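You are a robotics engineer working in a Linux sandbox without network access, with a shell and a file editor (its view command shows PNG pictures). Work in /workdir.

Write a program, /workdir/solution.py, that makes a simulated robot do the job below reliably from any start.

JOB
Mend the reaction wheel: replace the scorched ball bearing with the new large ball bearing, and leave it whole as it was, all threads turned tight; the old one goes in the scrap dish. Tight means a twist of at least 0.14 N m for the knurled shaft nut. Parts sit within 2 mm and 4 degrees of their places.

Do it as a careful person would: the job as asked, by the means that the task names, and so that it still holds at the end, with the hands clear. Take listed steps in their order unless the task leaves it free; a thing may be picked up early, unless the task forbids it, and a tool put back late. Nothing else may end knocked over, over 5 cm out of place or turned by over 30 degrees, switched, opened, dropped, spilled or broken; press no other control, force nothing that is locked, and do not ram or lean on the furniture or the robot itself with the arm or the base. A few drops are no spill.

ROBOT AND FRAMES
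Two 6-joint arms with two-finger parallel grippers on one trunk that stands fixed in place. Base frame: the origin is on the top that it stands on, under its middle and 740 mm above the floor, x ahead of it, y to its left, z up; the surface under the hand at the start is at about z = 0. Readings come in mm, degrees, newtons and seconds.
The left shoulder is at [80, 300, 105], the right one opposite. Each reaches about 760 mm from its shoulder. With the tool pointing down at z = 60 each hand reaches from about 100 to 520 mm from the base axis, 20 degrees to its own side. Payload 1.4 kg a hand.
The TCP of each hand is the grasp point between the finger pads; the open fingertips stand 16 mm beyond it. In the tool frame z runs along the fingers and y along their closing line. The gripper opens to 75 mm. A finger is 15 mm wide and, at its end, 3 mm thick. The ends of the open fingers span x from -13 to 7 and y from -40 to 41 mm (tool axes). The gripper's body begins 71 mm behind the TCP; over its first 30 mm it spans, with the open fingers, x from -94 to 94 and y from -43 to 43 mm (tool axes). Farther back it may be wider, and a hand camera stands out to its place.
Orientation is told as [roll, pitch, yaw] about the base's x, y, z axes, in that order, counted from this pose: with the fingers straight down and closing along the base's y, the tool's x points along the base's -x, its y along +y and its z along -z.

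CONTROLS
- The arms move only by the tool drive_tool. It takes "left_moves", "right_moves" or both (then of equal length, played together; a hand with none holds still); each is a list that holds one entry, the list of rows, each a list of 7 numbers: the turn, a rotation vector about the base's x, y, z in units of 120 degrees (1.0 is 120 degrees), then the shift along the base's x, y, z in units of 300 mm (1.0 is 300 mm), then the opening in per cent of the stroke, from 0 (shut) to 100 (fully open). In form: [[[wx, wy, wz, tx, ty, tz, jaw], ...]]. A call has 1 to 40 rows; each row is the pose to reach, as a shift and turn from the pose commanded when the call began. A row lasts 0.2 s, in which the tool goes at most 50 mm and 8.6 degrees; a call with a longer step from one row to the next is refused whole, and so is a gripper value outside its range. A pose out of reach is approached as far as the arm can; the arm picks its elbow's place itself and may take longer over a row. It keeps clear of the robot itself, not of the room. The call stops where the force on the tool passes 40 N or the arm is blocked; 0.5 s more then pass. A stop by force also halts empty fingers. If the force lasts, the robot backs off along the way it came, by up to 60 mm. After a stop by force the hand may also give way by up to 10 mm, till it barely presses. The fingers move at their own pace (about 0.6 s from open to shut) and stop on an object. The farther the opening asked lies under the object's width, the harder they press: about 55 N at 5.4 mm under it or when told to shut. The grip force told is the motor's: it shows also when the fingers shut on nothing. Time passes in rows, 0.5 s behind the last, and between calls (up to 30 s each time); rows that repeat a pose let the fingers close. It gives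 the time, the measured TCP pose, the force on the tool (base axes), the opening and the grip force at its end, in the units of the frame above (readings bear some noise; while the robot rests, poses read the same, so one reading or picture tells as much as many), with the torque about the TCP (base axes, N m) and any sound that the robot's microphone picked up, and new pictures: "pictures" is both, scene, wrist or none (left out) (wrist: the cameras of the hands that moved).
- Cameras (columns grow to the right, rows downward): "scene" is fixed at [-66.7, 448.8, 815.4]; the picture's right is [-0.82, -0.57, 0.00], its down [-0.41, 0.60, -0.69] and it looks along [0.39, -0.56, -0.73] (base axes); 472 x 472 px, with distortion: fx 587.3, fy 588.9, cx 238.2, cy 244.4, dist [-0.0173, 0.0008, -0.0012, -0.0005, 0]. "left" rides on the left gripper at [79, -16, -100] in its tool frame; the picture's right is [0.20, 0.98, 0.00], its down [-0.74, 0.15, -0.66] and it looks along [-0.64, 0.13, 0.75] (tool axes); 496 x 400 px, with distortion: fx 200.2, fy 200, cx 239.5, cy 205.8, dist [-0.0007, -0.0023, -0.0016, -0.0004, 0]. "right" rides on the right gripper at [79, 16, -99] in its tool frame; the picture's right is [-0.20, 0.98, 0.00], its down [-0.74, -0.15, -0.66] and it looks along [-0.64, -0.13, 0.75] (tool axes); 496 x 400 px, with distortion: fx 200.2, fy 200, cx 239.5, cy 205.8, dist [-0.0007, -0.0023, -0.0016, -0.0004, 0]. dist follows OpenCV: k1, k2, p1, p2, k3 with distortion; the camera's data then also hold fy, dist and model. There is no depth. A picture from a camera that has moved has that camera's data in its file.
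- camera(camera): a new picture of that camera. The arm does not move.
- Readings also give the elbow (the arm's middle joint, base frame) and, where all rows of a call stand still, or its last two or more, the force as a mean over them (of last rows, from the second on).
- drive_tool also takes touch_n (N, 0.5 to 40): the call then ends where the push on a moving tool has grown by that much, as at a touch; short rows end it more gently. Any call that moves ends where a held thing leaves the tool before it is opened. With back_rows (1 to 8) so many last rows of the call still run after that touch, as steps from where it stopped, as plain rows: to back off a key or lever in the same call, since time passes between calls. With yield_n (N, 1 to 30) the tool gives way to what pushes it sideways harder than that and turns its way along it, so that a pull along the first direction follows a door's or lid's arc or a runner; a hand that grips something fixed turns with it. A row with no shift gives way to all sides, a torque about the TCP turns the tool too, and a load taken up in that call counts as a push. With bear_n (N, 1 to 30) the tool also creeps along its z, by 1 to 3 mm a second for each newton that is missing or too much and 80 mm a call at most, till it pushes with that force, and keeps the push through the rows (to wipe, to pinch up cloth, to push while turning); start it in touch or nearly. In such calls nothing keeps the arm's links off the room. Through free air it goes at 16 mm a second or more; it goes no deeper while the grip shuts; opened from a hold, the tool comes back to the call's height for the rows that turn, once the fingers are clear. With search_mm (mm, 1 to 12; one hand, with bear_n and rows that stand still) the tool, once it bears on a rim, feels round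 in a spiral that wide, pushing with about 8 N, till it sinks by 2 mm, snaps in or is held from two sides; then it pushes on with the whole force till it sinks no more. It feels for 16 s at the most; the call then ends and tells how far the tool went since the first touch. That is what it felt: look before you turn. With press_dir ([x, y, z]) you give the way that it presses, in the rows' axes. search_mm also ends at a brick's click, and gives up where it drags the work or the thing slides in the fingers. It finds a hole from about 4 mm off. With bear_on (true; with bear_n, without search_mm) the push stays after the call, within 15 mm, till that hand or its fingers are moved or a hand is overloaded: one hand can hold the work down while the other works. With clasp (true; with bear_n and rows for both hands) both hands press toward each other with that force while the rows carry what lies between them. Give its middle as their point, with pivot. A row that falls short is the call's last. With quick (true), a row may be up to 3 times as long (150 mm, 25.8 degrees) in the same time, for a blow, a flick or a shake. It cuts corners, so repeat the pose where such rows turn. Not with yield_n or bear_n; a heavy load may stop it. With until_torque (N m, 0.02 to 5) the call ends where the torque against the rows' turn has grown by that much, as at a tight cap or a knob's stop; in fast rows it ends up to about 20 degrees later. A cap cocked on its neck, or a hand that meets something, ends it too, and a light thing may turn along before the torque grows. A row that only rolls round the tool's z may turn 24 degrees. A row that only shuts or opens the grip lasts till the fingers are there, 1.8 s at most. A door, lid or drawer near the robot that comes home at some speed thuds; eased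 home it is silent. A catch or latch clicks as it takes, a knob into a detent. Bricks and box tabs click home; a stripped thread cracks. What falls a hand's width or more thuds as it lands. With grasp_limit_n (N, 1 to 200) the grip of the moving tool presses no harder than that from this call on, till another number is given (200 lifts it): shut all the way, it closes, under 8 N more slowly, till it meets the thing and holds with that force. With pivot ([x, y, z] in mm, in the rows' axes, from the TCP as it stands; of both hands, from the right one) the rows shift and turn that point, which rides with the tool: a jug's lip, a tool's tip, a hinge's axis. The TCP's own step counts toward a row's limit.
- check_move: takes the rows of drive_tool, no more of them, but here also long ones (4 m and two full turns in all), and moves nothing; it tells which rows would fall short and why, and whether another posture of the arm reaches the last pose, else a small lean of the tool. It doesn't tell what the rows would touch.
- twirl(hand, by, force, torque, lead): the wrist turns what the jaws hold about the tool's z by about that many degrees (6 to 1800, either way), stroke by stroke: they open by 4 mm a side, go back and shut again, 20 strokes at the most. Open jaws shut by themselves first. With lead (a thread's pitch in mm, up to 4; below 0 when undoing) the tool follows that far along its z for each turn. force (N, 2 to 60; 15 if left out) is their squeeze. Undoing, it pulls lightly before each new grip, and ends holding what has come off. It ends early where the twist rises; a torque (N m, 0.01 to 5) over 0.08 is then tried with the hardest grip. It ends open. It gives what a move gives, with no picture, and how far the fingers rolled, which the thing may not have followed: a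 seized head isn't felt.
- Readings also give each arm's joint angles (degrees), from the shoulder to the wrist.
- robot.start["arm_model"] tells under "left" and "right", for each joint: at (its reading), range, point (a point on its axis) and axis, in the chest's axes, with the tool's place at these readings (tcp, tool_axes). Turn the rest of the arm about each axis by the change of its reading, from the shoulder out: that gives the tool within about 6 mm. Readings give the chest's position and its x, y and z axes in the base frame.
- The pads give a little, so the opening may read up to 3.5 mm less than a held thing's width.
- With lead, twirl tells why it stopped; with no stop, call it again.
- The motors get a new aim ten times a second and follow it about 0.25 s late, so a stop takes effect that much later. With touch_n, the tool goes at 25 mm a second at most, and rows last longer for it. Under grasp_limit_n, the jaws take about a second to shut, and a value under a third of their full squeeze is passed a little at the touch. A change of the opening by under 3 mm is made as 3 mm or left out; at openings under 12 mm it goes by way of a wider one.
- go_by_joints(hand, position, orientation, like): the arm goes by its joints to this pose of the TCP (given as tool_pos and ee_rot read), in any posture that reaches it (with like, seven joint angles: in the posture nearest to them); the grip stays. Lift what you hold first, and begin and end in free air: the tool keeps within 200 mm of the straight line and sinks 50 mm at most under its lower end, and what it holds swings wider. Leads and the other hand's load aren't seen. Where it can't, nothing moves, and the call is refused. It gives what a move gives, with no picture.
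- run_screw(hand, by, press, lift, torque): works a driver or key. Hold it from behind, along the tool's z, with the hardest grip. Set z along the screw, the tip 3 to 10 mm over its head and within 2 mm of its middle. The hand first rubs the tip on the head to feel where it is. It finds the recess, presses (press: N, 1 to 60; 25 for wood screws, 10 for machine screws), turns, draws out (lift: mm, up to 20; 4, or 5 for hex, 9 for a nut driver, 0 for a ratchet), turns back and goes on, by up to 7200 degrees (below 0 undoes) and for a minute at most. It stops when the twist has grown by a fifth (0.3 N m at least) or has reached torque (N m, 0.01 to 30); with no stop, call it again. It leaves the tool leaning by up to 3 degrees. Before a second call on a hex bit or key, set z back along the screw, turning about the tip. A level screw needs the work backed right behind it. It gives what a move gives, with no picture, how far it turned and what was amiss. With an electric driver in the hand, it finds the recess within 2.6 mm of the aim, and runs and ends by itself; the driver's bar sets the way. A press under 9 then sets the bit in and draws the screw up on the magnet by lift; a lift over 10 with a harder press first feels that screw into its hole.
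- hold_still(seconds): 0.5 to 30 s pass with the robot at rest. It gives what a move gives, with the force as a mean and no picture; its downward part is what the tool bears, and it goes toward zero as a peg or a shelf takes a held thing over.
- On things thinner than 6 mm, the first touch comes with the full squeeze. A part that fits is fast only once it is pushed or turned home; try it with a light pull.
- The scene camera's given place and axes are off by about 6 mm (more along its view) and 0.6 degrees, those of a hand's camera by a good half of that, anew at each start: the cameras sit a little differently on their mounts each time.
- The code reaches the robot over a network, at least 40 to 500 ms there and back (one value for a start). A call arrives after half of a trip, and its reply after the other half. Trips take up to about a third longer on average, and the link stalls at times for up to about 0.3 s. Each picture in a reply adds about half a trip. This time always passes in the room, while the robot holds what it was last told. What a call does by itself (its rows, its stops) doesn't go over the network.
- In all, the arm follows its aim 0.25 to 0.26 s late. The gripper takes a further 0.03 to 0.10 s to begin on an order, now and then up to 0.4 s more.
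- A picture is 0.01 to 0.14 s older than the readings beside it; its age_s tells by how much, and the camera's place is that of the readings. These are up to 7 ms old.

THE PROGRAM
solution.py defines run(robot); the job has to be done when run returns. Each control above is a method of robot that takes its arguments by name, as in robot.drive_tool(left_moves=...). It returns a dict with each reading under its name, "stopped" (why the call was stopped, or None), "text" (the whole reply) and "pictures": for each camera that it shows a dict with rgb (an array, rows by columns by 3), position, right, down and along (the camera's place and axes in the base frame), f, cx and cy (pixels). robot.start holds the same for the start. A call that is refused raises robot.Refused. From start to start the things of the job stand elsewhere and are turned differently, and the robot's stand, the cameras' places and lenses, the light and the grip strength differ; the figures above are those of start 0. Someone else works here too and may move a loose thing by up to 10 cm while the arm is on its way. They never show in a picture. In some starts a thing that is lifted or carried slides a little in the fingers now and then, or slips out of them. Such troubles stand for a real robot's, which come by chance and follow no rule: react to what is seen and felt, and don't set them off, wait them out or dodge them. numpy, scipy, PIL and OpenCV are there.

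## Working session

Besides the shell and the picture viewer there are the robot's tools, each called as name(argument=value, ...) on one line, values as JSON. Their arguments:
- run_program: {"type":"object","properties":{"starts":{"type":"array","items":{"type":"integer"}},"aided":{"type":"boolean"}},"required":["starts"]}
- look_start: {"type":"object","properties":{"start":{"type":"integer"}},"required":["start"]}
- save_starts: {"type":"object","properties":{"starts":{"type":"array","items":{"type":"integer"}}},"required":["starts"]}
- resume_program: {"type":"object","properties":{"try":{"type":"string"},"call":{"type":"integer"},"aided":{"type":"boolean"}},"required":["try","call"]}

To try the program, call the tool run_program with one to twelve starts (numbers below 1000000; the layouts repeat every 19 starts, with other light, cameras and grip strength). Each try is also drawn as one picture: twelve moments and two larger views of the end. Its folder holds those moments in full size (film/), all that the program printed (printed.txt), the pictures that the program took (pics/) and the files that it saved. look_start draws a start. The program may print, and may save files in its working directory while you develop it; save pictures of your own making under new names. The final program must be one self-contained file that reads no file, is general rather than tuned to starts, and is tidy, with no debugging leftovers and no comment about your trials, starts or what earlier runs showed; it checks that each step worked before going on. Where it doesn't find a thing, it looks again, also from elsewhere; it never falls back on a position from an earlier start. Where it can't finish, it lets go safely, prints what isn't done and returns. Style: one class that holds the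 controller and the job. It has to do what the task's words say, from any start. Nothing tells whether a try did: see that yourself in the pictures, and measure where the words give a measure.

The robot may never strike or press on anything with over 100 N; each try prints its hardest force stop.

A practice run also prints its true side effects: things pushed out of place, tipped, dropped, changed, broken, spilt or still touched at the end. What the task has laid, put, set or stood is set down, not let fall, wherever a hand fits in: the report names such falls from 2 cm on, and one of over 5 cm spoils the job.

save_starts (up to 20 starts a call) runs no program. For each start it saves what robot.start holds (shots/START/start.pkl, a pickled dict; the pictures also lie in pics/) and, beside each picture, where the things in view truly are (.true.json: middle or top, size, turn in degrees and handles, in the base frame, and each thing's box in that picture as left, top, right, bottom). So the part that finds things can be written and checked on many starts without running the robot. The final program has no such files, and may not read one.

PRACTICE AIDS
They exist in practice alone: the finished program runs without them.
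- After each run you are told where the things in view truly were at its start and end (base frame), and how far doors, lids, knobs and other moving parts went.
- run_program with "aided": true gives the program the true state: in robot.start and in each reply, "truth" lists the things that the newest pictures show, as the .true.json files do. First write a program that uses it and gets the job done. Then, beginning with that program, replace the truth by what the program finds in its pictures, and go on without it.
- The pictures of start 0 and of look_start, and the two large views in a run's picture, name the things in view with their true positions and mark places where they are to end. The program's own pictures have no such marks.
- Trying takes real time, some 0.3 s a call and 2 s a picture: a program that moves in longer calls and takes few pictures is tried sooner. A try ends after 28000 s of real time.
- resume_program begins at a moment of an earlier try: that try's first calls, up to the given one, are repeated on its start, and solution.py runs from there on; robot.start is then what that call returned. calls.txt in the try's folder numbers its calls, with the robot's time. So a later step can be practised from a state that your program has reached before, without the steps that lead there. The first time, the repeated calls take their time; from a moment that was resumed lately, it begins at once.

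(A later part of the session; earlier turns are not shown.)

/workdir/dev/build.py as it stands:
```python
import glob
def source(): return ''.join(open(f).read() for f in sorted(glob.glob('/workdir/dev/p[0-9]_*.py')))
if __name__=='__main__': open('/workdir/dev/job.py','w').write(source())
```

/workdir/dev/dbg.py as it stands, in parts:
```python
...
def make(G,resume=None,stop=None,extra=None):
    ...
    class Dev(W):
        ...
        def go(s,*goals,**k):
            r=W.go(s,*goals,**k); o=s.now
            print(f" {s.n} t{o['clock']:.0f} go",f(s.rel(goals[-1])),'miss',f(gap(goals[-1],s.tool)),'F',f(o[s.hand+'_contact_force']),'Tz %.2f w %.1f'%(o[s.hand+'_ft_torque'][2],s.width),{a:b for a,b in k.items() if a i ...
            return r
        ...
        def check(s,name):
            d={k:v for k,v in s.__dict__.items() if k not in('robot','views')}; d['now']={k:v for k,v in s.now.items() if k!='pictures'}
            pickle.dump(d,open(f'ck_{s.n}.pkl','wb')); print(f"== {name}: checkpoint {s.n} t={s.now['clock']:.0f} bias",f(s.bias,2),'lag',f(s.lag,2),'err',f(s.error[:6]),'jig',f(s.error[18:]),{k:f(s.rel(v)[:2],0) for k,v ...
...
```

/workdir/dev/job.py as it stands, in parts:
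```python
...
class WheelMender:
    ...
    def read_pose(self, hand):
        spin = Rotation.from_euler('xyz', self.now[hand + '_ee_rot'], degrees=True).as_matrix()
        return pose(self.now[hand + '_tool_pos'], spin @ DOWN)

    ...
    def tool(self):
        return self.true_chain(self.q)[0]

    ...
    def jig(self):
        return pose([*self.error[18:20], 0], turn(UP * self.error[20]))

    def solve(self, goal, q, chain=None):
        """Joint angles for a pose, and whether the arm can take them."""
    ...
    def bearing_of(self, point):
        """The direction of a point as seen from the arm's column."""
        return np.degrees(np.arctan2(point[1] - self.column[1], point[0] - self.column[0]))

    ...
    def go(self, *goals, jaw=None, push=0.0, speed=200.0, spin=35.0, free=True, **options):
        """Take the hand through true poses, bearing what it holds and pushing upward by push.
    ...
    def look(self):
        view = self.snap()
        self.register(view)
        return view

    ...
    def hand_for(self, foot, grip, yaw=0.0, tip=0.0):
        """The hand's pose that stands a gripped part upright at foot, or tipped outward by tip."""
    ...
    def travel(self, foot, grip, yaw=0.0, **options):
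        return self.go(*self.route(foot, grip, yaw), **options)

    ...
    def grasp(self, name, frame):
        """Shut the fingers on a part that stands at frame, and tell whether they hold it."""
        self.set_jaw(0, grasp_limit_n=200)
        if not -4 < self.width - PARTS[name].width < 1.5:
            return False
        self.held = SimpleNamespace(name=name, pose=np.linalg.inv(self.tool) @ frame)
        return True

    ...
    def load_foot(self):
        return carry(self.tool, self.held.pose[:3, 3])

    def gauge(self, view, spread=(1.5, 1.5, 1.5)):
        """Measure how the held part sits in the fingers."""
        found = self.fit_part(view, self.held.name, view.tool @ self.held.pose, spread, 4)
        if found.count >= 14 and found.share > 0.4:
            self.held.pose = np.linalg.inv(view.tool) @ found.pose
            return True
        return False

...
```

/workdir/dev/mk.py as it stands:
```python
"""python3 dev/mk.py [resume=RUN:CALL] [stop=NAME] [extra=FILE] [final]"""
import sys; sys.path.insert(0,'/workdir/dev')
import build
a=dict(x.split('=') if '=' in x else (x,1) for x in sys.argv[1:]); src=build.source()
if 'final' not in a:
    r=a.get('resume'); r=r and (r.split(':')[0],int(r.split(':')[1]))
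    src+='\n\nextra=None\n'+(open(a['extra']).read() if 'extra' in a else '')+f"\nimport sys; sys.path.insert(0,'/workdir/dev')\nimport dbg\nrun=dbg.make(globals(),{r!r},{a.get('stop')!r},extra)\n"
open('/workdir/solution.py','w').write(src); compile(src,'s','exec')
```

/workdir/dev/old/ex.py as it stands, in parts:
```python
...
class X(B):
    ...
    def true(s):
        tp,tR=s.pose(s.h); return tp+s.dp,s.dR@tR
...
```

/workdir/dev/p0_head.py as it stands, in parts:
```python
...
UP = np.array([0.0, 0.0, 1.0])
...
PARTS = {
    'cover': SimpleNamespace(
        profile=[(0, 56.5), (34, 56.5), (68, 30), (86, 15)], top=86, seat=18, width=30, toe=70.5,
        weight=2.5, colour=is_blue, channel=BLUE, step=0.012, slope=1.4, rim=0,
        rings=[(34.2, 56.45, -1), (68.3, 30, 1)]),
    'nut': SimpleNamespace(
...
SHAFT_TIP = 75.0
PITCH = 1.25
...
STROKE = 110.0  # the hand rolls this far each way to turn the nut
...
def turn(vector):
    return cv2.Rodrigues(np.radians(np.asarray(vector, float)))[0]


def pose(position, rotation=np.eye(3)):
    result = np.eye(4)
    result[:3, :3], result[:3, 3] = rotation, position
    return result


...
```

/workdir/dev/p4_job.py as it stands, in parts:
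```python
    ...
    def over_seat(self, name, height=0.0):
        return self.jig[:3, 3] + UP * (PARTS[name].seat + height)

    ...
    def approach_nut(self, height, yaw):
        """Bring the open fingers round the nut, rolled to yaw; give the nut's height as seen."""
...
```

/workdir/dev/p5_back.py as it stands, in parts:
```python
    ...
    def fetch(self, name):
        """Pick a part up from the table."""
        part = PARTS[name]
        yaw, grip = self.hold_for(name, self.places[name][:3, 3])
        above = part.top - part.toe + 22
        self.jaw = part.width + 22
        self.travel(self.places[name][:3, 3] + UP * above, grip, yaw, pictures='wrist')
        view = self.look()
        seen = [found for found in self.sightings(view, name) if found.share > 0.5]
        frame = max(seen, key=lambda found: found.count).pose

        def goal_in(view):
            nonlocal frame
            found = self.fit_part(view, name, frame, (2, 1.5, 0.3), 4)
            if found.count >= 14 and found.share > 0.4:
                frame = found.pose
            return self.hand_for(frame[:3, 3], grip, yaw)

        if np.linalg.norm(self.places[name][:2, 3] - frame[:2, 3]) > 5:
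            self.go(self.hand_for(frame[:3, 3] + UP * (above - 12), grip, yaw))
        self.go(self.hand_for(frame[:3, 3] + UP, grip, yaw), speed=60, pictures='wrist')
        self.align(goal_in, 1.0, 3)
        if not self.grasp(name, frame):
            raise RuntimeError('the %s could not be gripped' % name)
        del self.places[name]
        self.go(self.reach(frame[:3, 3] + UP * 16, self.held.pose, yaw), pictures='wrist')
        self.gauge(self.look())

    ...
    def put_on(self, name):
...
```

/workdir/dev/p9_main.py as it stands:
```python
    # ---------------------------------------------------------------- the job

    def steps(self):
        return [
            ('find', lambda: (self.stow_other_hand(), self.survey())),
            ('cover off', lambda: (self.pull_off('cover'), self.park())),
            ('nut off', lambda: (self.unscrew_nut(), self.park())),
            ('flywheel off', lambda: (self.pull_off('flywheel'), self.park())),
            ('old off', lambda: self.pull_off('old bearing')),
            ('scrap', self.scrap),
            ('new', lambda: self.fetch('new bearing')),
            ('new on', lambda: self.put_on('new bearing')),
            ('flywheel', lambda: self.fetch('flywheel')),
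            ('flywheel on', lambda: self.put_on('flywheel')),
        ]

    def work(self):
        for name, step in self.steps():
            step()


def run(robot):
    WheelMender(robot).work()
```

resume_program(try="012_start0", call=95, aided=true)

```text
start 0: the program ran to its end; ended at 288 s after 25 calls; force stops 0; side effects: none; picture: runs/013_start0/film.png
truly, at the start (base frame, mm): large ball bearing middle [182.0, -40.0, 5.0], turned 69.0 degrees; wheel cover middle [270.0, 80.0, 61.0], turned -90.0 degrees; scrap dish inside top [320.0, -210.0, 4.0], turned -90.0 degrees; scrap dish middle [320.0, -210.0, 11.0], turned -90.0 degrees; leaflet middle [584.0, -38.0, 133.0], turned -91.0 degrees
truly, at the end (base frame, mm): large ball bearing middle [270.0, 80.0, 31.0], turned 122.0 degrees; flywheel middle [258.0, 422.0, 15.0], turned -8.0 degrees; small ball bearing middle [258.0, 422.0, 32.0], turned -8.0 degrees; knurled shaft nut middle [154.0, 89.0, 7.0], turned 178.0 degrees; wheel cover middle [288.0, 254.0, 43.0], turned -54.0 degrees; scorched ball bearing middle [328.0, -218.0, 9.0], turned -107.0 degrees; scrap dish inside top [320.0, -210.0, 4.0], turned -90.0 degrees; scrap dish middle [320.0, -210.0, 11.0], turned -90.0 degrees; metal wrist band middle [197.0, -720.0, 30.0], turned -90.0 degrees
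.43 at [-0.13 0.36 25.51] tilt [0.3 -0.5] moved [0.1 0.1 -0.0 0.5 0.1] sd [0.63 0.39 1.00 1.21 1.26]
 117 t278 go [-1.6 1.5 44.1] miss [-1.2 1.3 -3.6 0.4 0.4 -0.0] F [1.0 -0.7 -0.7] Tz 0.00 w 30.5 
     reg True [-1.40 1.70 -4.04 0.39 0.26 -0.01]
     fit new bearing 24 0.43 at [0.03 0.35 25.39] tilt [0.1 -0.4] moved [0.1 -0.0 -0.2 0.4 0.2] sd [0.63 0.41 1.00 1.19 1.25]
 118 jaw 44 -> 43.5 0.1 moved [0.1 0.1 0.0 0.0 -0.1 0.0]
 119 t282 go [-0.7 0.7 99.0] miss [-0.2 1.3 0.1 0.3 -0.1 -0.1] F [-1.8 0.9 -1.1] Tz 0.01 w 43.5 
     reg True [-1.00 -2.11 0.42 -0.21 -0.02 -0.32]
== flywheel: checkpoint 119 t=282 bias [0.01 0.04 -0.26 0.02 -0.08 -0.00] lag [0.40 0.93 0.46 0.31 0.26 0.52] err [-0.2 0.4 -0.1 2.5 0.9 0.4] jig [261.2 80.8 0.3] {'dish': '[53 -304]', 'cover': '[18 174]', 'nut': '[-115 5]', 'flywheel': '[-13 345]'}
   TRUTH large bal [0 0] z26 tilt1 | wheel cov [18 174] z0 tilt0 | scrap dis [50 -290] z0 tilt0 | flywheel [-12 342] z0 tilt0 | small bal [-12 342] z27 tilt0 | knurled s [-116 9] z0 tilt0 | scorched  [58 -298] z4 tilt0
 120 t287 go [-13.8 344.1 75.0] miss [0.2 -3.3 -0.5 -0.6 -0.6 0.5] F [0.2 -0.1 2.1] Tz 0.01 w 64.5 
     reg False 
     fit flywheel 59 0.50 at [-14.63 344.13 3.48] tilt [0.5 -0.1] moved [0.2 -0.8 3.5 0.1 0.5] sd [0.08 0.08 0.18 0.21 0.21]
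Traceback (most recent call last):
  File "/workdir/dev/dbg.py", line 63, in run
    if extra is None or not getattr(extra,'only',0): m.work(); m.stage=m.last_stage
                                                     ~~~~~~^^
  File "solution.py", line 1041, in work
    step()
    ~~~~^^
  File "/workdir/dev/dbg.py", line 53, in g
    s.stage=i; s.check(name); fn()
                              ~~^^
  File "solution.py", line 1035, in <lambda>
    ('flywheel', lambda: self.fetch('flywheel')),
                         ~~~~~~~~~~^^^^^^^^^^^^
  File "solution.py", line 959, in fetch
    frame = max(seen, key=lambda found: found.count).pose
            ~~~^^^^^^^^^^^^^^^^^^^^^^^^^^^^^^^^^^^^^
ValueError: max() iterable argument is empty
== failed: checkpoint 120 t=287 bias [0.01 -0.18 -0.01 -0.08 -0.35 0.23] lag [0.40 0.82 0.60 0.37 0.25 0.39] err [-0.2 0.4 -0.1 2.5 0.9 0.4] jig [261.2 80.8 0.3] {'dish': '[53 -304]', 'cover': '[18 174]', 'nut': '[-115 5]', 'flywheel': '[-13 345]'}
   TRUTH large bal [0 0] z26 tilt1 | wheel cov [18 174] z0 tilt0 | scrap dis [50 -290] z0 tilt0 | flywheel [-12 342] z0 tilt0 | small bal [-12 342] z27 tilt0 | knurled s [-116 9] z0 tilt0 | scorched  [58 -298] z4 tilt0
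```

```bash
cd /workdir; cut -c1-190 runs/013_start0/printed.txt | head -90; ls runs/013_start0/pics | grep png | tr '\n' ' '
```

```text
== scrap: checkpoint 95 t=231 bias [-0.02 0.26 0.05 -0.27 0.02 0.10] lag [0.56 0.51 0.68 0.44 0.27 0.61] err [0.0 0.3 -0.1 2.5 1.0 0.5] jig [261.4 80.0 0.3] {'dish': '[53 -275]', 'new bearin
   TRUTH large bal [-88 -120] z0 tilt0 | wheel cov [18 174] z0 tilt0 | scrap dis [50 -290] z0 tilt0 | flywheel [-12 342] z0 tilt0 | small bal [-12 342] z27 tilt0 | knurled s [-116 9] z0 tilt
 96 t235 go [49.3 -267.7 74.5] miss [0.7 1.2 2.0 0.2 -0.1 -0.2] F [2.3 -2.8 0.4] Tz -0.03 w 30.8 
     reg False 
 97 t237 go [53.1 -299.9 52.6] miss [-0.7 -2.4 10.0 -1.0 -0.3 -0.2] F [4.3 -5.3 0.7] Tz -0.03 w 30.8 
     reg False 
 98 t239 go [49.2 -295.7 27.2] miss [-0.5 1.7 -3.8 0.7 0.3 0.2] F [-1.0 0.1 0.5] Tz 0.01 w 30.8 
 99 jaw 40 -> 39.7 0.1 moved [-0.0 0.0 -0.2 0.2 0.1 -0.0]
 100 t242 go [49.0 -295.3 57.9] miss [0.3 1.1 -8.0 0.6 0.0 -0.2] F [1.4 -2.0 0.6] Tz -0.02 w 39.7 
== new: checkpoint 100 t=242 bias [-0.02 0.29 -0.49 0.20 0.03 -0.02] lag [0.55 1.09 0.68 0.45 0.28 0.53] err [0.0 0.3 -0.1 2.5 1.0 0.5] jig [261.4 80.0 0.3] {'dish': '[53 -303]', 'new bearin
   TRUTH large bal [-88 -120] z0 tilt0 | wheel cov [18 174] z0 tilt0 | scrap dis [50 -290] z0 tilt0 | flywheel [-12 342] z0 tilt0 | small bal [-12 342] z27 tilt0 | knurled s [-116 9] z0 tilt
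 101 t246 go [-83.2 -115.2 48.0] miss [0.1 0.5 -0.3 -0.1 0.0 -0.3] F [0.9 -2.3 0.1] Tz 0.04 w 53.7 
     reg True [2.26 1.75 -2.75 -0.17 -0.12 -0.44]
     fit new bearing 60 1.00 at [-88.19 -118.83 2.28] tilt [0.0 0.1] moved [0.2 1.4 2.3 -0.1 0.0] sd [0.07 0.29 0.42 0.28 0.28]
 102 t247 go [-88.0 -117.8 38.3] miss [0.6 -0.1 2.3 -0.4 -0.0 0.2] F [0.7 0.7 1.5] Tz -0.01 w 53.7 
 103 t249 go [-88.0 -117.8 20.3] miss [0.7 -0.5 1.8 -0.6 -0.1 -0.1] F [-1.6 -0.2 4.1] Tz -0.03 w 53.7 
     reg True [0.12 -0.09 -0.14 0.00 0.34 0.06]
     fit new bearing 60 1.00 at [-88.19 -118.93 1.49] tilt [0.2 0.1] moved [-0.0 -0.1 -0.8 -0.1 0.1] sd [0.06 0.25 0.31 0.27 0.27]
 104 jaw 0 -> 30.5 54.7 moved [0.0 -0.2 -0.0 -0.0 -0.0 0.2]
 105 t252 go [-88.5 -117.7 34.3] miss [-0.1 1.4 -0.2 -0.0 0.2 0.3] F [0.4 0.9 -1.8] Tz -0.02 w 30.5 
     reg True [0.12 -0.25 -0.19 -0.03 0.10 0.03]
     fit new bearing 40 0.73 at [-88.98 -120.69 17.23] tilt [1.2 0.4] moved [-1.0 -0.1 -0.3 -0.4 1.3] sd [0.18 0.45 0.52 0.75 0.84]
== new on: checkpoint 105 t=252 bias [-0.19 -0.33 -0.00 -0.12 -0.12 -0.15] lag [0.50 0.98 0.71 0.43 0.25 0.56] err [0.0 0.4 -0.1 2.5 0.9 0.3] jig [260.7 79.6 0.1] {'dish': '[55 -303]', 'cove
   TRUTH large bal [-88 -122] z15 tilt0 | wheel cov [18 174] z0 tilt0 | scrap dis [50 -290] z0 tilt0 | flywheel [-12 342] z0 tilt0 | small bal [-12 342] z27 tilt0 | knurled s [-116 9] z0 til
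 106 t256 go [-0.9 1.0 100.1] miss [-0.3 -2.1 0.3 0.2 -0.1 -0.2] F [-1.0 -1.2 0.9] Tz -0.05 w 30.5 
     reg True [-1.75 -1.45 2.86 0.11 -0.62 0.45]
     fit new bearing 40 0.71 at [-0.98 0.57 85.35] tilt [-0.9 -0.0] moved [0.2 -0.0 -0.3 0.1 -0.3] sd [0.27 0.21 0.39 0.52 0.51]
 107 t258 go [-1.1 1.0 97.4] miss [-0.0 -1.0 0.6 -0.2 0.1 -0.1] F [-0.1 -0.2 0.5] Tz 0.01 w 30.5 
     reg True [0.48 0.21 0.19 -0.02 -0.07 -0.18]
     fit new bearing 34 0.62 at [0.53 1.16 79.63] tilt [-0.2 0.0] moved [-0.0 -0.1 -0.0 -0.1 -0.1] sd [0.29 0.21 0.42 0.53 0.55]
 108 t259 go [-1.0 1.0 97.4] miss [0.4 -1.6 0.9 -0.4 -0.3 0.0] F [-2.0 2.8 -1.4] Tz 0.01 w 30.5 
     reg True [0.66 -0.48 -0.86 -0.08 -0.14 0.23]
     fit new bearing 41 0.73 at [0.24 1.26 78.20] tilt [0.1 -0.4] moved [0.1 -0.0 -0.1 -0.0 -0.1] sd [0.26 0.21 0.39 0.52 0.51]
 109 t261 go [-1.1 1.0 97.5] miss [-1.1 0.0 -2.8 0.5 0.5 0.3] F [0.6 -0.6 -0.3] Tz 0.05 w 30.5 
     reg True [-0.62 0.27 -0.58 0.10 0.13 -0.17]
     fit new bearing 36 0.65 at [0.50 0.07 82.27] tilt [-0.3 0.5] moved [-0.0 -0.0 0.0 -0.1 -0.0] sd [0.28 0.22 0.41 0.53 0.54]
 110 t262 go [-1.0 1.0 97.4] miss [0.2 0.7 -0.3 0.1 0.0 -0.1] F [-2.9 3.3 -1.0] Tz -0.01 w 30.5 
     reg True [0.15 -0.09 1.12 -0.12 -0.12 0.24]
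     fit new bearing 41 0.73 at [0.18 -0.85 81.31] tilt [-0.2 0.2] moved [0.1 -0.0 -0.1 0.0 -0.1] sd [0.26 0.21 0.39 0.53 0.51]
 111 t265 go [-1.2 1.1 53.6] miss [0.4 0.5 -17.1 0.3 0.4 0.0] F [1.1 -1.8 13.2] Tz 0.06 w 30.5 
     reg True [-0.03 0.76 0.83 0.18 0.03 -0.15]
     fit new bearing 28 0.50 at [-0.31 0.17 53.34] tilt [0.5 -0.2] moved [0.0 -0.1 -0.6 0.3 0.8] sd [0.46 0.34 0.82 1.17 1.18]
 112 t268 go [-1.4 1.2 43.1] miss [0.8 0.4 -13.1 0.2 0.1 -0.0] F [0.1 -0.3 15.0] Tz -0.02 w 30.5 {'push': -5.4}
     reg True [0.63 0.53 0.49 0.03 0.08 0.06]
     fit new bearing 26 0.46 at [-0.32 0.18 38.91] tilt [-0.1 0.0] moved [-0.2 0.1 0.3 0.2 -0.0] sd [0.54 0.37 0.94 1.20 1.23]
 113 t270 go [-1.2 1.2 42.8] miss [0.4 -0.4 -3.6 -0.1 -0.1 0.0] F [-0.8 -0.4 14.5] Tz 0.06 w 30.5 {'push': -11.4}
     reg True [0.19 -0.10 0.57 -0.03 -0.00 -0.13]
     fit new bearing 25 0.45 at [-0.54 0.53 29.40] tilt [0.7 -0.6] moved [-0.3 0.2 0.2 0.5 0.6] sd [0.53 0.37 0.92 1.20 1.24]
 114 t272 go [-1.1 1.1 42.6] miss [-0.0 -0.1 -2.0 -0.1 -0.2 0.1] F [1.3 -1.5 16.6] Tz 0.00 w 30.5 {'push': -17.4}
     reg True [-0.45 0.35 -0.80 0.03 0.03 0.15]
     fit new bearing 26 0.47 at [-0.34 0.38 25.88] tilt [0.5 -0.4] moved [0.1 -0.1 -0.3 0.2 0.3] sd [0.54 0.34 0.88 1.17 1.18]
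 115 t274 go [-1.3 1.3 42.9] miss [0.7 -0.1 0.1 -0.1 -0.2 0.1] F [2.2 -0.6 21.3] Tz 0.00 w 30.5 {'push': -23.4}
     reg True [0.43 0.30 0.87 -0.04 -0.06 0.07]
     fit new bearing 24 0.44 at [-0.32 0.36 25.60] tilt [0.7 -0.4] moved [0.0 -0.0 -0.2 0.4 0.5] sd [0.60 0.39 0.99 1.21 1.24]
 116 t275 go [-1.5 1.4 43.1] miss [1.8 -1.6 1.1 -0.3 -0.5 -0.0] F [1.9 -1.6 26.1] Tz 0.00 w 30.5 {'push': -29.4}
     reg True [1.64 -1.37 1.63 -0.27 -0.29 0.01]
     fit new bearing 24 0.43 at [-0.13 0.36 25.51] tilt [0.3 -0.5] moved [0.1 0.1 -0.0 0.5 0.1] sd [0.63 0.39 1.00 1.21 1.26]
 117 t278 go [-1.6 1.5 44.1] miss [-1.2 1.3 -3.6 0.4 0.4 -0.0] F [1.0 -0.7 -0.7] Tz 0.00 w 30.5 
     reg True [-1.40 1.70 -4.04 0.39 0.26 -0.01]
     fit new bearing 24 0.43 at [0.03 0.35 25.39] tilt [0.1 -0.4] moved [0.1 -0.0 -0.2 0.4 0.2] sd [0.63 0.41 1.00 1.19 1.25]
 118 jaw 44 -> 43.5 0.1 moved [0.1 0.1 0.0 0.0 -0.1 0.0]
 119 t282 go [-0.7 0.7 99.0] miss [-0.2 1.3 0.1 0.3 -0.1 -0.1] F [-1.8 0.9 -1.1] Tz 0.01 w 43.5 
     reg True [-1.00 -2.11 0.42 -0.21 -0.02 -0.32]
== flywheel: checkpoint 119 t=282 bias [0.01 0.04 -0.26 0.02 -0.08 -0.00] lag [0.40 0.93 0.46 0.31 0.26 0.52] err [-0.2 0.4 -0.1 2.5 0.9 0.4] jig [261.2 80.8 0.3] {'dish': '[53 -304]', 'cove
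   TRUTH large bal [0 0] z26 tilt1 | wheel cov [18 174] z0 tilt0 | scrap dis [50 -290] z0 tilt0 | flywheel [-12 342] z0 tilt0 | small bal [-12 342] z27 tilt0 | knurled s [-116 9] z0 tilt0 | 
 120 t287 go [-13.8 344.1 75.0] miss [0.2 -3.3 -0.5 -0.6 -0.6 0.5] F [0.2 -0.1 2.1] Tz 0.01 w 64.5 
     reg False 
     fit flywheel 59 0.50 at [-14.63 344.13 3.48] tilt [0.5 -0.1] moved [0.2 -0.8 3.5 0.1 0.5] sd [0.08 0.08 0.18 0.21 0.21]
Traceback (most recent call last):
  File "/workdir/dev/dbg.py", line 63, in run
    if extra is None or not getattr(extra,'only',0): m.work(); m.stage=m.last_stage
                                                     ~~~~~~^^
  File "solution.py", line 1041, in work
    step()
    ~~~~^^
  File "/workdir/dev/dbg.py", line 53, in g
    s.stage=i; s.check(name); fn()
                              ~~^^
  File "solution.py", line 1035, in <lambda>
    ('flywheel', lambda: self.fetch('flywheel')),
                         ~~~~~~~~~~^^^^^^^^^^^^
  File "solution.py", line 959, in fetch
    frame = max(seen, key=lambda found: found.count).pose
            ~~~^^^^^^^^^^^^^^^^^^^^^^^^^^^^^^^^^^^^^
ValueError: max() iterable argument is empty
== failed: checkpoint 120 t=287 bias [0.01 -0.18 -0.01 -0.08 -0.35 0.23] lag [0.40 0.82 0.60 0.37 0.25 0.39] err [-0.2 0.4 -0.1 2.5 0.9 0.4] jig [261.2 80.8 0.3] {'dish': '[53 -304]', 'cover
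   TRUTH large bal [0 0] z26 tilt1 | wheel cov [18 174] z0 tilt0 | scrap dis [50 -290] z0 tilt0 | flywheel [-12 342] z0 tilt0 | small bal [-12 342] z27 tilt0 | knurled s [-116 9] z0 tilt0 | 
123_left.png 125_left.png 126_left.png 129_left.png 130_left.png 133_left.png 135_left.png 136_left.png 137_left.png 138_left.png 140_left.png 141_left.png 142_left.png 143_left.png 144_left.png 145_left.png 146_left.png 148_left.png 149_left.png 151_left.png 152_left.png 
```

```bash
cd /workdir
python3 - <<'E'
p='/workdir/dev/p5_back.py'; s=open(p).read()
s=s.replace("if found.share > 0.5]","if found.share > 0.35]")
s+='''
    def start_nut(self):
        """Set the held nut on the shaft's tip."""
        self.travel(self.over_seat('nut', 22), self.held.pose, pictures='wrist')
        self.look()
        self.go(self.hand_for(self.over_seat('nut', 20), self.held.pose, STROKE), spin=110,
                quick=True, pictures='wrist')
        for _ in range(4):
            for height in (17, 14.5, 12):
                self.gauge(self.look(), (0.4, 0.4, 0.4))
                self.go(self.hand_for(self.over_seat('nut', height), self.held.pose, STROKE),
                        pictures='wrist')
            self.gauge(self.look(), (0.4, 0.4, 0.4))
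            self.go(self.hand_for(self.over_seat('nut', 6), self.held.pose, STROKE), speed=20,
                    push=-4, free=False, pictures='wrist')
            self.gauge(self.look(), (0.4, 0.4, 0.4))
            if self.load_foot()[2] < SHAFT_TIP - 1.5:
                return
            self.go(self.hand_for(self.over_seat('nut', 20), self.held.pose, STROKE),
                    pictures='wrist')
        raise RuntimeError('the nut does not go on the shaft')

    def run_nut_down(self):
        height, rise = 7.0, PITCH * STROKE / 180
        for _ in range(16):
            height -= rise
            self.go(self.hand_for(self.over_seat('nut', height), self.held.pose, -STROKE), spin=110,
                    quick=True, free=False, push=-3 * (height > 4.5))
            if height > 4.5:
                self.go(self.hand_for(self.over_seat('nut', height), self.held.pose, -STROKE),
                        free=False)
            self.held = None
            if 'nut' not in self.stack:
                self.stack.append('nut')
            height = self.approach_nut(height, STROKE)
            if not self.grasp('nut', self.jig @ pose(UP * (PARTS['nut'].seat + height))):
                raise RuntimeError('the nut could not be gripped')
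            if height < rise + 0.5:
                return
'''
open(p,'w').write(s)
p='/workdir/dev/p9_main.py'; s=open(p).read()
s=s.replace("""self.put_on('flywheel')),
""","""self.put_on('flywheel')),
            ('nut', lambda: self.fetch('nut')),
            ('nut start', self.start_nut),
            ('nut down', self.run_nut_down),
""")
open(p,'w').write(s)
E
python3 dev/mk.py resume=013_start0:119 stop=nut
```

```text
(no output)
```

resume_program(try="013_start0", call=119, aided=true)

```text
start 0: the program ran to its end; ended at 322 s after 17 calls; force stops 0; side effects: none; picture: runs/014_start0/film.png
truly, at the start (base frame, mm): large ball bearing middle [182.0, -40.0, 5.0], turned 69.0 degrees; wheel cover middle [270.0, 80.0, 61.0], turned -90.0 degrees; scrap dish inside top [320.0, -210.0, 4.0], turned -90.0 degrees; scrap dish middle [320.0, -210.0, 11.0], turned -90.0 degrees; leaflet middle [584.0, -38.0, 133.0], turned -91.0 degrees
truly, at the end (base frame, mm): flywheel middle [270.0, 80.0, 41.0], turned -90.0 degrees; small ball bearing middle [270.0, 80.0, 59.0], turned -90.0 degrees; knurled shaft nut middle [154.0, 89.0, 7.0], turned 178.0 degrees; wheel cover middle [288.0, 254.0, 43.0], turned -54.0 degrees; scorched ball bearing middle [328.0, -218.0, 9.0], turned -107.0 degrees; scrap dish inside top [320.0, -210.0, 4.0], turned -90.0 degrees; scrap dish middle [320.0, -210.0, 11.0], turned -90.0 degrees; leaflet middle [584.0, -38.0, 133.0], turned -91.0 degrees; metal wrist band middle [197.0, -720.0, 30.0], turned -90.0 degrees
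3 
     reg True [0.53 0.35 0.60 0.12 0.14 0.06]
     fit flywheel 77 0.79 at [1.94 -0.29 35.86] tilt [0.7 -0.2] moved [-0.1 0.0 -0.6 0.2 0.6] sd [0.07 0.05 0.12 0.16 0.19]
 129 t309 go [-1.5 1.7 58.4] miss [-0.5 1.3 -0.7 0.1 -0.3 -0.1] F [2.0 -0.4 7.2] Tz -0.05 w 41.3 {'push': -9.3}
     reg True [-0.13 1.37 0.49 0.23 0.18 0.05]
     fit flywheel 86 0.89 at [0.11 0.17 27.30] tilt [0.5 -0.0] moved [-0.0 -0.0 0.1 -0.2 -0.0] sd [0.07 0.05 0.11 0.15 0.17]
 130 t310 go [-1.5 1.7 58.3] miss [0.0 -0.1 -0.7 -0.1 -0.2 0.0] F [3.3 -1.2 14.3] Tz 0.02 w 41.3 {'push': -15.3}
     reg True [0.21 0.00 0.59 -0.03 -0.01 0.05]
     fit flywheel 84 0.87 at [0.12 0.15 27.32] tilt [0.3 -0.1] moved [-0.0 0.0 0.0 -0.0 0.1] sd [0.07 0.05 0.11 0.15 0.18]
 131 t312 go [-1.5 1.6 58.3] miss [-0.1 -0.2 -0.5 0.2 -0.0 -0.0] F [2.0 -0.6 19.3] Tz 0.03 w 41.6 {'push': -21.3}
     reg True [0.07 -0.08 0.83 -0.02 -0.04 -0.01]
     fit flywheel 84 0.87 at [0.12 0.16 27.26] tilt [0.1 -0.1] moved [-0.1 0.1 -0.0 0.3 0.1] sd [0.07 0.05 0.11 0.15 0.17]
 132 t314 go [-1.5 1.7 58.3] miss [-0.1 -0.2 -0.8 -0.1 0.1 0.1] F [0.4 1.0 24.2] Tz 0.04 w 41.3 {'push': -27.3}
     reg True [0.06 -0.15 0.51 -0.03 0.00 0.06]
     fit flywheel 82 0.85 at [0.12 0.15 27.30] tilt [0.1 -0.1] moved [-0.1 0.0 0.0 0.0 0.1] sd [0.07 0.05 0.11 0.15 0.17]
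 133 t315 go [-1.5 1.7 58.3] miss [1.1 -1.0 0.7 -0.1 -0.1 0.0] F [2.1 -0.4 27.8] Tz 0.00 w 41.3 {'push': -33.3}
     reg True [1.33 -0.89 1.83 -0.24 -0.27 -0.02]
     fit flywheel 82 0.85 at [0.09 0.14 27.29] tilt [0.2 -0.1] moved [-0.2 0.1 0.1 0.2 0.4] sd [0.07 0.05 0.11 0.15 0.18]
 134 t318 go [-1.5 1.7 59.1] miss [-1.3 1.2 -4.7 0.4 0.4 0.0] F [2.8 -0.5 0.3] Tz -0.02 w 41.3 
     reg True [-1.22 1.37 -4.29 0.39 0.33 -0.06]
     fit flywheel 80 0.82 at [0.14 0.12 27.35] tilt [0.1 0.1] moved [-0.0 0.0 -0.1 -0.0 0.1] sd [0.07 0.05 0.11 0.15 0.17]
 135 jaw 55 -> 55.4 0.2 moved [0.0 0.0 0.0 0.0 0.0 0.0]
 136 t322 go [-0.7 0.7 99.0] miss [-0.0 1.3 -0.8 0.3 -0.1 -0.2] F [-1.4 1.9 -0.9] Tz -0.02 w 55.4 
     reg True [-0.81 -1.52 -0.04 -0.15 -0.12 -0.07]
== end: checkpoint 136 t=322 bias [-0.03 0.41 -0.10 -0.23 0.12 0.05] lag [0.51 0.60 0.53 0.45 0.39 0.40] err [-0.0 0.4 0.0 2.5 1.0 0.5] jig [260.7 80.6 0.2] {'dish': '[54 -304]', 'cover': '[19 174]', 'nut': '[-115 5]'}
   TRUTH large bal [0 0] z26 tilt0 | wheel cov [18 174] z0 tilt0 | scrap dis [50 -290] z0 tilt0 | flywheel [0 0] z27 tilt0 | small bal [0 0] z54 tilt0 | knurled s [-116 9] z0 tilt0 | scorched  [58 -298] z4 tilt0
```

```bash
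cd /workdir; cut -c1-190 runs/014_start0/printed.txt | head -42; ls runs/014_start0/pics | grep png | tr '\n' ' '
```

```text
== flywheel: checkpoint 119 t=282 bias [0.01 0.04 -0.26 0.02 -0.08 -0.00] lag [0.40 0.93 0.46 0.31 0.26 0.52] err [-0.2 0.4 -0.1 2.5 0.9 0.4] jig [261.2 80.8 0.3] {'dish': '[53 -304]', 'cove
   TRUTH large bal [0 0] z26 tilt1 | wheel cov [18 174] z0 tilt0 | scrap dis [50 -290] z0 tilt0 | flywheel [-12 342] z0 tilt0 | small bal [-12 342] z27 tilt0 | knurled s [-116 9] z0 tilt0 | 
 120 t287 go [-13.8 344.1 75.0] miss [-0.2 -3.5 -0.4 -0.5 -0.7 0.7] F [1.2 0.1 1.4] Tz -0.07 w 64.5 
     reg False 
     fit flywheel 62 0.53 at [-14.54 344.08 3.28] tilt [0.5 -0.1] moved [0.3 -0.7 3.3 0.1 0.5] sd [0.08 0.08 0.18 0.20 0.20]
 121 t290 go [-15.4 343.5 34.3] miss [0.6 -0.4 0.2 0.1 -0.3 -0.2] F [2.3 1.0 1.7] Tz -0.02 w 64.5 
     reg False 
     fit flywheel 52 0.54 at [-14.95 344.38 2.90] tilt [1.0 -0.2] moved [-0.4 0.3 -0.4 0.1 0.5] sd [0.07 0.08 0.13 0.17 0.15]
 122 jaw 0 -> 41.3 55.4 moved [0.3 -0.6 -0.3 -0.2 -0.1 0.1]
 123 t293 go [-16.3 343.5 49.7] miss [-1.5 1.5 -1.4 -0.4 0.5 -0.3] F [1.2 -0.5 -5.0] Tz 0.04 w 41.3 
     reg False 
     fit flywheel 52 0.54 at [-13.26 343.45 20.44] tilt [0.0 -1.0] moved [-0.0 0.3 0.2 0.6 0.5] sd [0.07 0.08 0.12 0.19 0.17]
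== flywheel on: checkpoint 123 t=293 bias [-0.11 -0.08 -0.01 -0.11 -0.40 -0.04] lag [0.47 0.58 0.68 0.48 0.28 0.50] err [-0.2 0.4 -0.1 2.5 0.9 0.4] jig [261.2 80.8 0.3] {'dish': '[53 -304]',
   TRUTH large bal [0 0] z26 tilt1 | wheel cov [18 174] z0 tilt0 | scrap dis [50 -290] z0 tilt0 | flywheel [-11 342] z15 tilt2 | small bal [-11 341] z43 tilt2 | knurled s [-116 9] z0 tilt0 |
 124 t299 go [-1.2 1.4 113.7] miss [1.6 0.0 -2.0 0.7 -0.4 -0.1] F [1.4 -2.6 -3.0] Tz 0.05 w 41.3 
     reg True [0.14 -0.07 -0.91 -0.01 -0.26 -0.05]
     fit flywheel 63 0.66 at [-1.14 -0.85 83.34] tilt [-0.5 1.2] moved [0.4 -0.4 -0.7 -0.4 -0.6] sd [0.09 0.07 0.13 0.18 0.18]
 125 t301 go [-1.2 1.6 111.4] miss [2.1 -0.9 -1.5 0.3 -0.0 0.1] F [-1.3 2.9 -5.4] Tz -0.01 w 41.3 
     reg True [0.73 -0.11 0.27 -0.16 -0.28 0.02]
     fit flywheel 66 0.69 at [-1.12 0.45 81.60] tilt [-0.5 0.5] moved [0.1 -0.1 -0.2 -0.0 -0.2] sd [0.08 0.06 0.14 0.18 0.19]
 126 t302 go [-1.2 1.6 111.6] miss [-1.2 0.5 -1.2 0.2 0.2 0.1] F [-2.5 1.7 -4.7] Tz 0.00 w 41.3 
     reg True [-0.13 -0.74 -0.15 -0.11 -0.12 -0.02]
     fit flywheel 65 0.68 at [1.29 -1.34 81.07] tilt [-0.2 0.2] moved [0.0 0.0 -0.0 0.1 0.1] sd [0.09 0.06 0.14 0.18 0.20]
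 127 t304 go [-1.3 1.6 111.7] miss [0.6 -0.8 1.4 -0.2 -0.3 0.0] F [1.7 -1.6 -2.8] Tz -0.02 w 41.3 
     reg True [-0.06 0.24 -0.04 -0.01 0.01 0.20]
     fit flywheel 62 0.65 at [-0.67 1.09 78.35] tilt [-0.1 -0.2] moved [0.1 -0.1 -0.2 -0.1 -0.3] sd [0.08 0.06 0.13 0.18 0.20]
 128 t307 go [-1.2 1.6 68.8] miss [-1.6 0.7 1.1 0.1 0.1 -0.3] F [-1.3 -1.0 -2.7] Tz 0.03 w 41.3 
     reg True [0.53 0.35 0.60 0.12 0.14 0.06]
     fit flywheel 77 0.79 at [1.94 -0.29 35.86] tilt [0.7 -0.2] moved [-0.1 0.0 -0.6 0.2 0.6] sd [0.07 0.05 0.12 0.16 0.19]
 129 t309 go [-1.5 1.7 58.4] miss [-0.5 1.3 -0.7 0.1 -0.3 -0.1] F [2.0 -0.4 7.2] Tz -0.05 w 41.3 {'push': -9.3}
     reg True [-0.13 1.37 0.49 0.23 0.18 0.05]
     fit flywheel 86 0.89 at [0.11 0.17 27.30] tilt [0.5 -0.0] moved [-0.0 -0.0 0.1 -0.2 -0.0] sd [0.07 0.05 0.11 0.15 0.17]
 130 t310 go [-1.5 1.7 58.3] miss [0.0 -0.1 -0.7 -0.1 -0.2 0.0] F [3.3 -1.2 14.3] Tz 0.02 w 41.3 {'push': -15.3}
     reg True [0.21 0.00 0.59 -0.03 -0.01 0.05]
     fit flywheel 84 0.87 at [0.12 0.15 27.32] tilt [0.3 -0.1] moved [-0.0 0.0 0.0 -0.0 0.1] sd [0.07 0.05 0.11 0.15 0.18]
 131 t312 go [-1.5 1.6 58.3] miss [-0.1 -0.2 -0.5 0.2 -0.0 -0.0] F [2.0 -0.6 19.3] Tz 0.03 w 41.6 {'push': -21.3}
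     reg True [0.07 -0.08 0.83 -0.02 -0.04 -0.01]
     fit flywheel 84 0.87 at [0.12 0.16 27.26] tilt [0.1 -0.1] moved [-0.1 0.1 -0.0 0.3 0.1] sd [0.07 0.05 0.11 0.15 0.17]
 132 t314 go [-1.5 1.7 58.3] miss [-0.1 -0.2 -0.8 -0.1 0.1 0.1] F [0.4 1.0 24.2] Tz 0.04 w 41.3 {'push': -27.3}
     reg True [0.06 -0.15 0.51 -0.03 0.00 0.06]
     fit flywheel 82 0.85 at [0.12 0.15 27.30] tilt [0.1 -0.1] moved [-0.1 0.0 0.0 0.0 0.1] sd [0.07 0.05 0.11 0.15 0.17]
 133 t315 go [-1.5 1.7 58.3] miss [1.1 -1.0 0.7 -0.1 -0.1 0.0] F [2.1 -0.4 27.8] Tz 0.00 w 41.3 {'push': -33.3}
152_left.png 153_left.png 155_left.png 157_left.png 158_left.png 159_left.png 160_left.png 161_left.png 163_left.png 164_left.png 165_left.png 166_left.png 167_left.png 168_left.png 169_left.png 172_left.png 
```

```bash
cd /workdir; python3 - <<'E'
p='dev/dbg.py'; s=open(p).read()
s=s.replace("""            r=W.go(s,*goals,**k); o=s.now
""","""            mot=lambda T:s.solve(T,s.q,s.chain)[0]
            a0=mot(s.aim); m0=mot(s.read_pose(s.hand)); q0=s.q; t0=s.now['clock']; b0,l0=s.bias.copy(),s.lag.copy()
            r=W.go(s,*goals,**k); o=s.now
            open('joints.txt','a').write(json.dumps(dict(n=s.n,dt=o['clock']-t0,a0=list(a0),m0=list(m0),a1=list(mot(s.aim)),m1=list(mot(s.read_pose(s.hand))),want=list(s.solve(goals[-1],s.q)[0]),q0=list(q0),q1=list(s.q),free=k.get('free',True),force=s.force[2],bias=list(b0),lag=list(l0),ok=bool(r)))+'\\n')
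""")
open(p,'w').write(s)
E
cat > /tmp/ex1.py <<'E'
def extra(m):
    def yaw_now():
        h=turn(-UP*m.bearing_of(m.jig[:3,3]))@m.tool[:3,1]; return np.degrees(np.arctan2(-h[0],h[1]))
    y=STROKE; h=m.load_foot()[2]-65; lags=0
    for stroke_ in range(3):
        while y>-STROKE:
            y-=8 if lags<1.5 else 3
            m.go(m.hand_for(m.over_seat('nut',max(h,0)),m.held.pose,y),free=False,spin=40,**({'pictures':'wrist'} if lags>1.0 else {}))
            lags=yaw_now()-y
            print('   YAW cmd %.1f got %.1f lag %.2f Tz %.3f truth'%(y,yaw_now(),lags,m.now['left_ft_torque'][2]),m.true['knurled shaft nut']['yaw'],m.true['knurled shaft nut']['foot_top_z'])
            if lags>1.5: m.check('tight')
            if lags>22 or 'crack' in m.now['text']: return
        m.held=None; h=m.approach_nut(0.3,STROKE); y=STROKE
        m.grasp('nut', m.jig @ pose(UP * (65 + h)))
E
python3 dev/mk.py resume=014_start0:136 extra=/tmp/ex1.py
```

```text
(no output)
```

resume_program(try="014_start0", call=136, aided=true)

```text
start 0: the program ran to its end; ended at 777 s after 249 calls; force stops 0; side effects: rw nut is still touched; picture: runs/015_start0/film.png
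truly, at the start (base frame, mm): large ball bearing middle [182.0, -40.0, 5.0], turned 69.0 degrees; wheel cover middle [270.0, 80.0, 61.0], turned -90.0 degrees; scrap dish inside top [320.0, -210.0, 4.0], turned -90.0 degrees; scrap dish middle [320.0, -210.0, 11.0], turned -90.0 degrees; leaflet middle [584.0, -38.0, 133.0], turned -91.0 degrees
truly, at the end (base frame, mm): flywheel middle [270.0, 80.0, 41.0], turned -90.0 degrees; small ball bearing middle [270.0, 80.0, 59.0], turned -90.0 degrees; knurled shaft nut middle [270.0, 80.0, 72.0], turned 13.0 degrees; wheel cover middle [288.0, 254.0, 43.0], turned -54.0 degrees; scorched ball bearing middle [328.0, -218.0, 9.0], turned -107.0 degrees; scrap dish inside top [320.0, -210.0, 4.0], turned -90.0 degrees; scrap dish middle [320.0, -210.0, 11.0], turned -90.0 degrees; leaflet middle [584.0, -38.0, 133.0], turned -91.0 degrees; metal wrist band middle [197.0, -720.0, 30.0], turned -90.0 degrees
] z27 tilt0 | small bal [0 0] z54 tilt0 | knurled s [0 0] z65 tilt0 | scorched  [58 -298] z4 tilt0
 381 t768 go [0.3 0.3 83.2] miss [1.1 -1.0 -0.7 0.6 0.1 -2.1] F [-0.7 -0.8 1.9] Tz 0.42 w 26.2 
   YAW cmd -105.0 got -102.9 lag 2.10 Tz 0.420 truth 13.0 [65.0, 79.0]
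== tight: checkpoint 381 t=768 bias [0.06 -0.01 -0.13 -0.13 -0.23 0.21] lag [0.40 0.59 0.50 0.21 0.25 0.51] err [-0.1 0.2 0.2 2.5 1.1 0.6] jig [260.7 81.3 0.4] {'dish': '[53 -305]', 'cover': '[19 174]'}
   TRUTH large bal [0 0] z26 tilt0 | wheel cov [18 174] z0 tilt0 | scrap dis [50 -290] z0 tilt0 | flywheel [0 0] z27 tilt0 | small bal [0 0] z54 tilt0 | knurled s [0 0] z65 tilt0 | scorched  [58 -298] z4 tilt0
 382 t769 go [0.3 0.3 83.2] miss [1.3 -1.0 -0.7 0.4 -0.0 -3.1] F [0.7 -4.6 1.7] Tz 0.63 w 26.2 
   YAW cmd -108.0 got -104.9 lag 3.08 Tz 0.630 truth 13.0 [65.0, 79.0]
== tight: checkpoint 382 t=769 bias [0.06 -0.01 -0.13 -0.13 -0.23 0.21] lag [0.40 0.59 0.50 0.21 0.25 0.51] err [-0.1 0.2 0.2 2.5 1.1 0.6] jig [260.7 81.3 0.4] {'dish': '[53 -305]', 'cover': '[19 174]'}
   TRUTH large bal [0 0] z26 tilt0 | wheel cov [18 174] z0 tilt0 | scrap dis [50 -290] z0 tilt0 | flywheel [0 0] z27 tilt0 | small bal [0 0] z54 tilt0 | knurled s [0 0] z65 tilt0 | scorched  [58 -298] z4 tilt0
 383 t771 go [0.3 0.3 83.2] miss [1.6 -1.0 -0.8 0.6 0.1 -3.9] F [-0.3 -4.0 2.0] Tz 0.68 w 26.2 
   YAW cmd -111.0 got -107.1 lag 3.90 Tz 0.680 truth 13.0 [65.0, 79.0]
== tight: checkpoint 383 t=771 bias [0.06 -0.01 -0.13 -0.13 -0.23 0.21] lag [0.40 0.59 0.50 0.21 0.25 0.51] err [-0.1 0.2 0.2 2.5 1.1 0.6] jig [260.7 81.3 0.4] {'dish': '[53 -305]', 'cover': '[19 174]'}
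   TRUTH large bal [0 0] z26 tilt0 | wheel cov [18 174] z0 tilt0 | scrap dis [50 -290] z0 tilt0 | flywheel [0 0] z27 tilt0 | small bal [0 0] z54 tilt0 | knurled s [0 0] z65 tilt0 | scorched  [58 -298] z4 tilt0
 384 t776 go [-0.5 -0.9 84.3] miss [0.4 -0.5 0.8 -0.1 -0.1 0.1] F [1.6 -1.4 1.2] Tz -0.01 w 44.3 {'jaw': 44}
     reg True [-0.21 -0.36 0.13 -0.03 0.01 -0.06]
     nut height 0.01 guess 0.30
 385 jaw 0 -> 26.5 54.6 moved [0.4 -0.6 0.1 -0.1 -0.2 0.0]
== end: checkpoint 385 t=777 bias [0.08 -0.00 -0.22 -0.08 -0.23 0.27] lag [0.40 0.59 0.45 0.19 0.25 0.54] err [-0.1 0.2 0.2 2.5 1.1 0.6] jig [260.7 81.4 0.4] {'dish': '[53 -305]', 'cover': '[19 174]'}
   TRUTH large bal [0 0] z26 tilt0 | wheel cov [18 174] z0 tilt0 | scrap dis [50 -290] z0 tilt0 | flywheel [0 0] z27 tilt0 | small bal [0 0] z54 tilt0 | knurled s [0 0] z65 tilt0 | scorched  [58 -298] z4 tilt0
```

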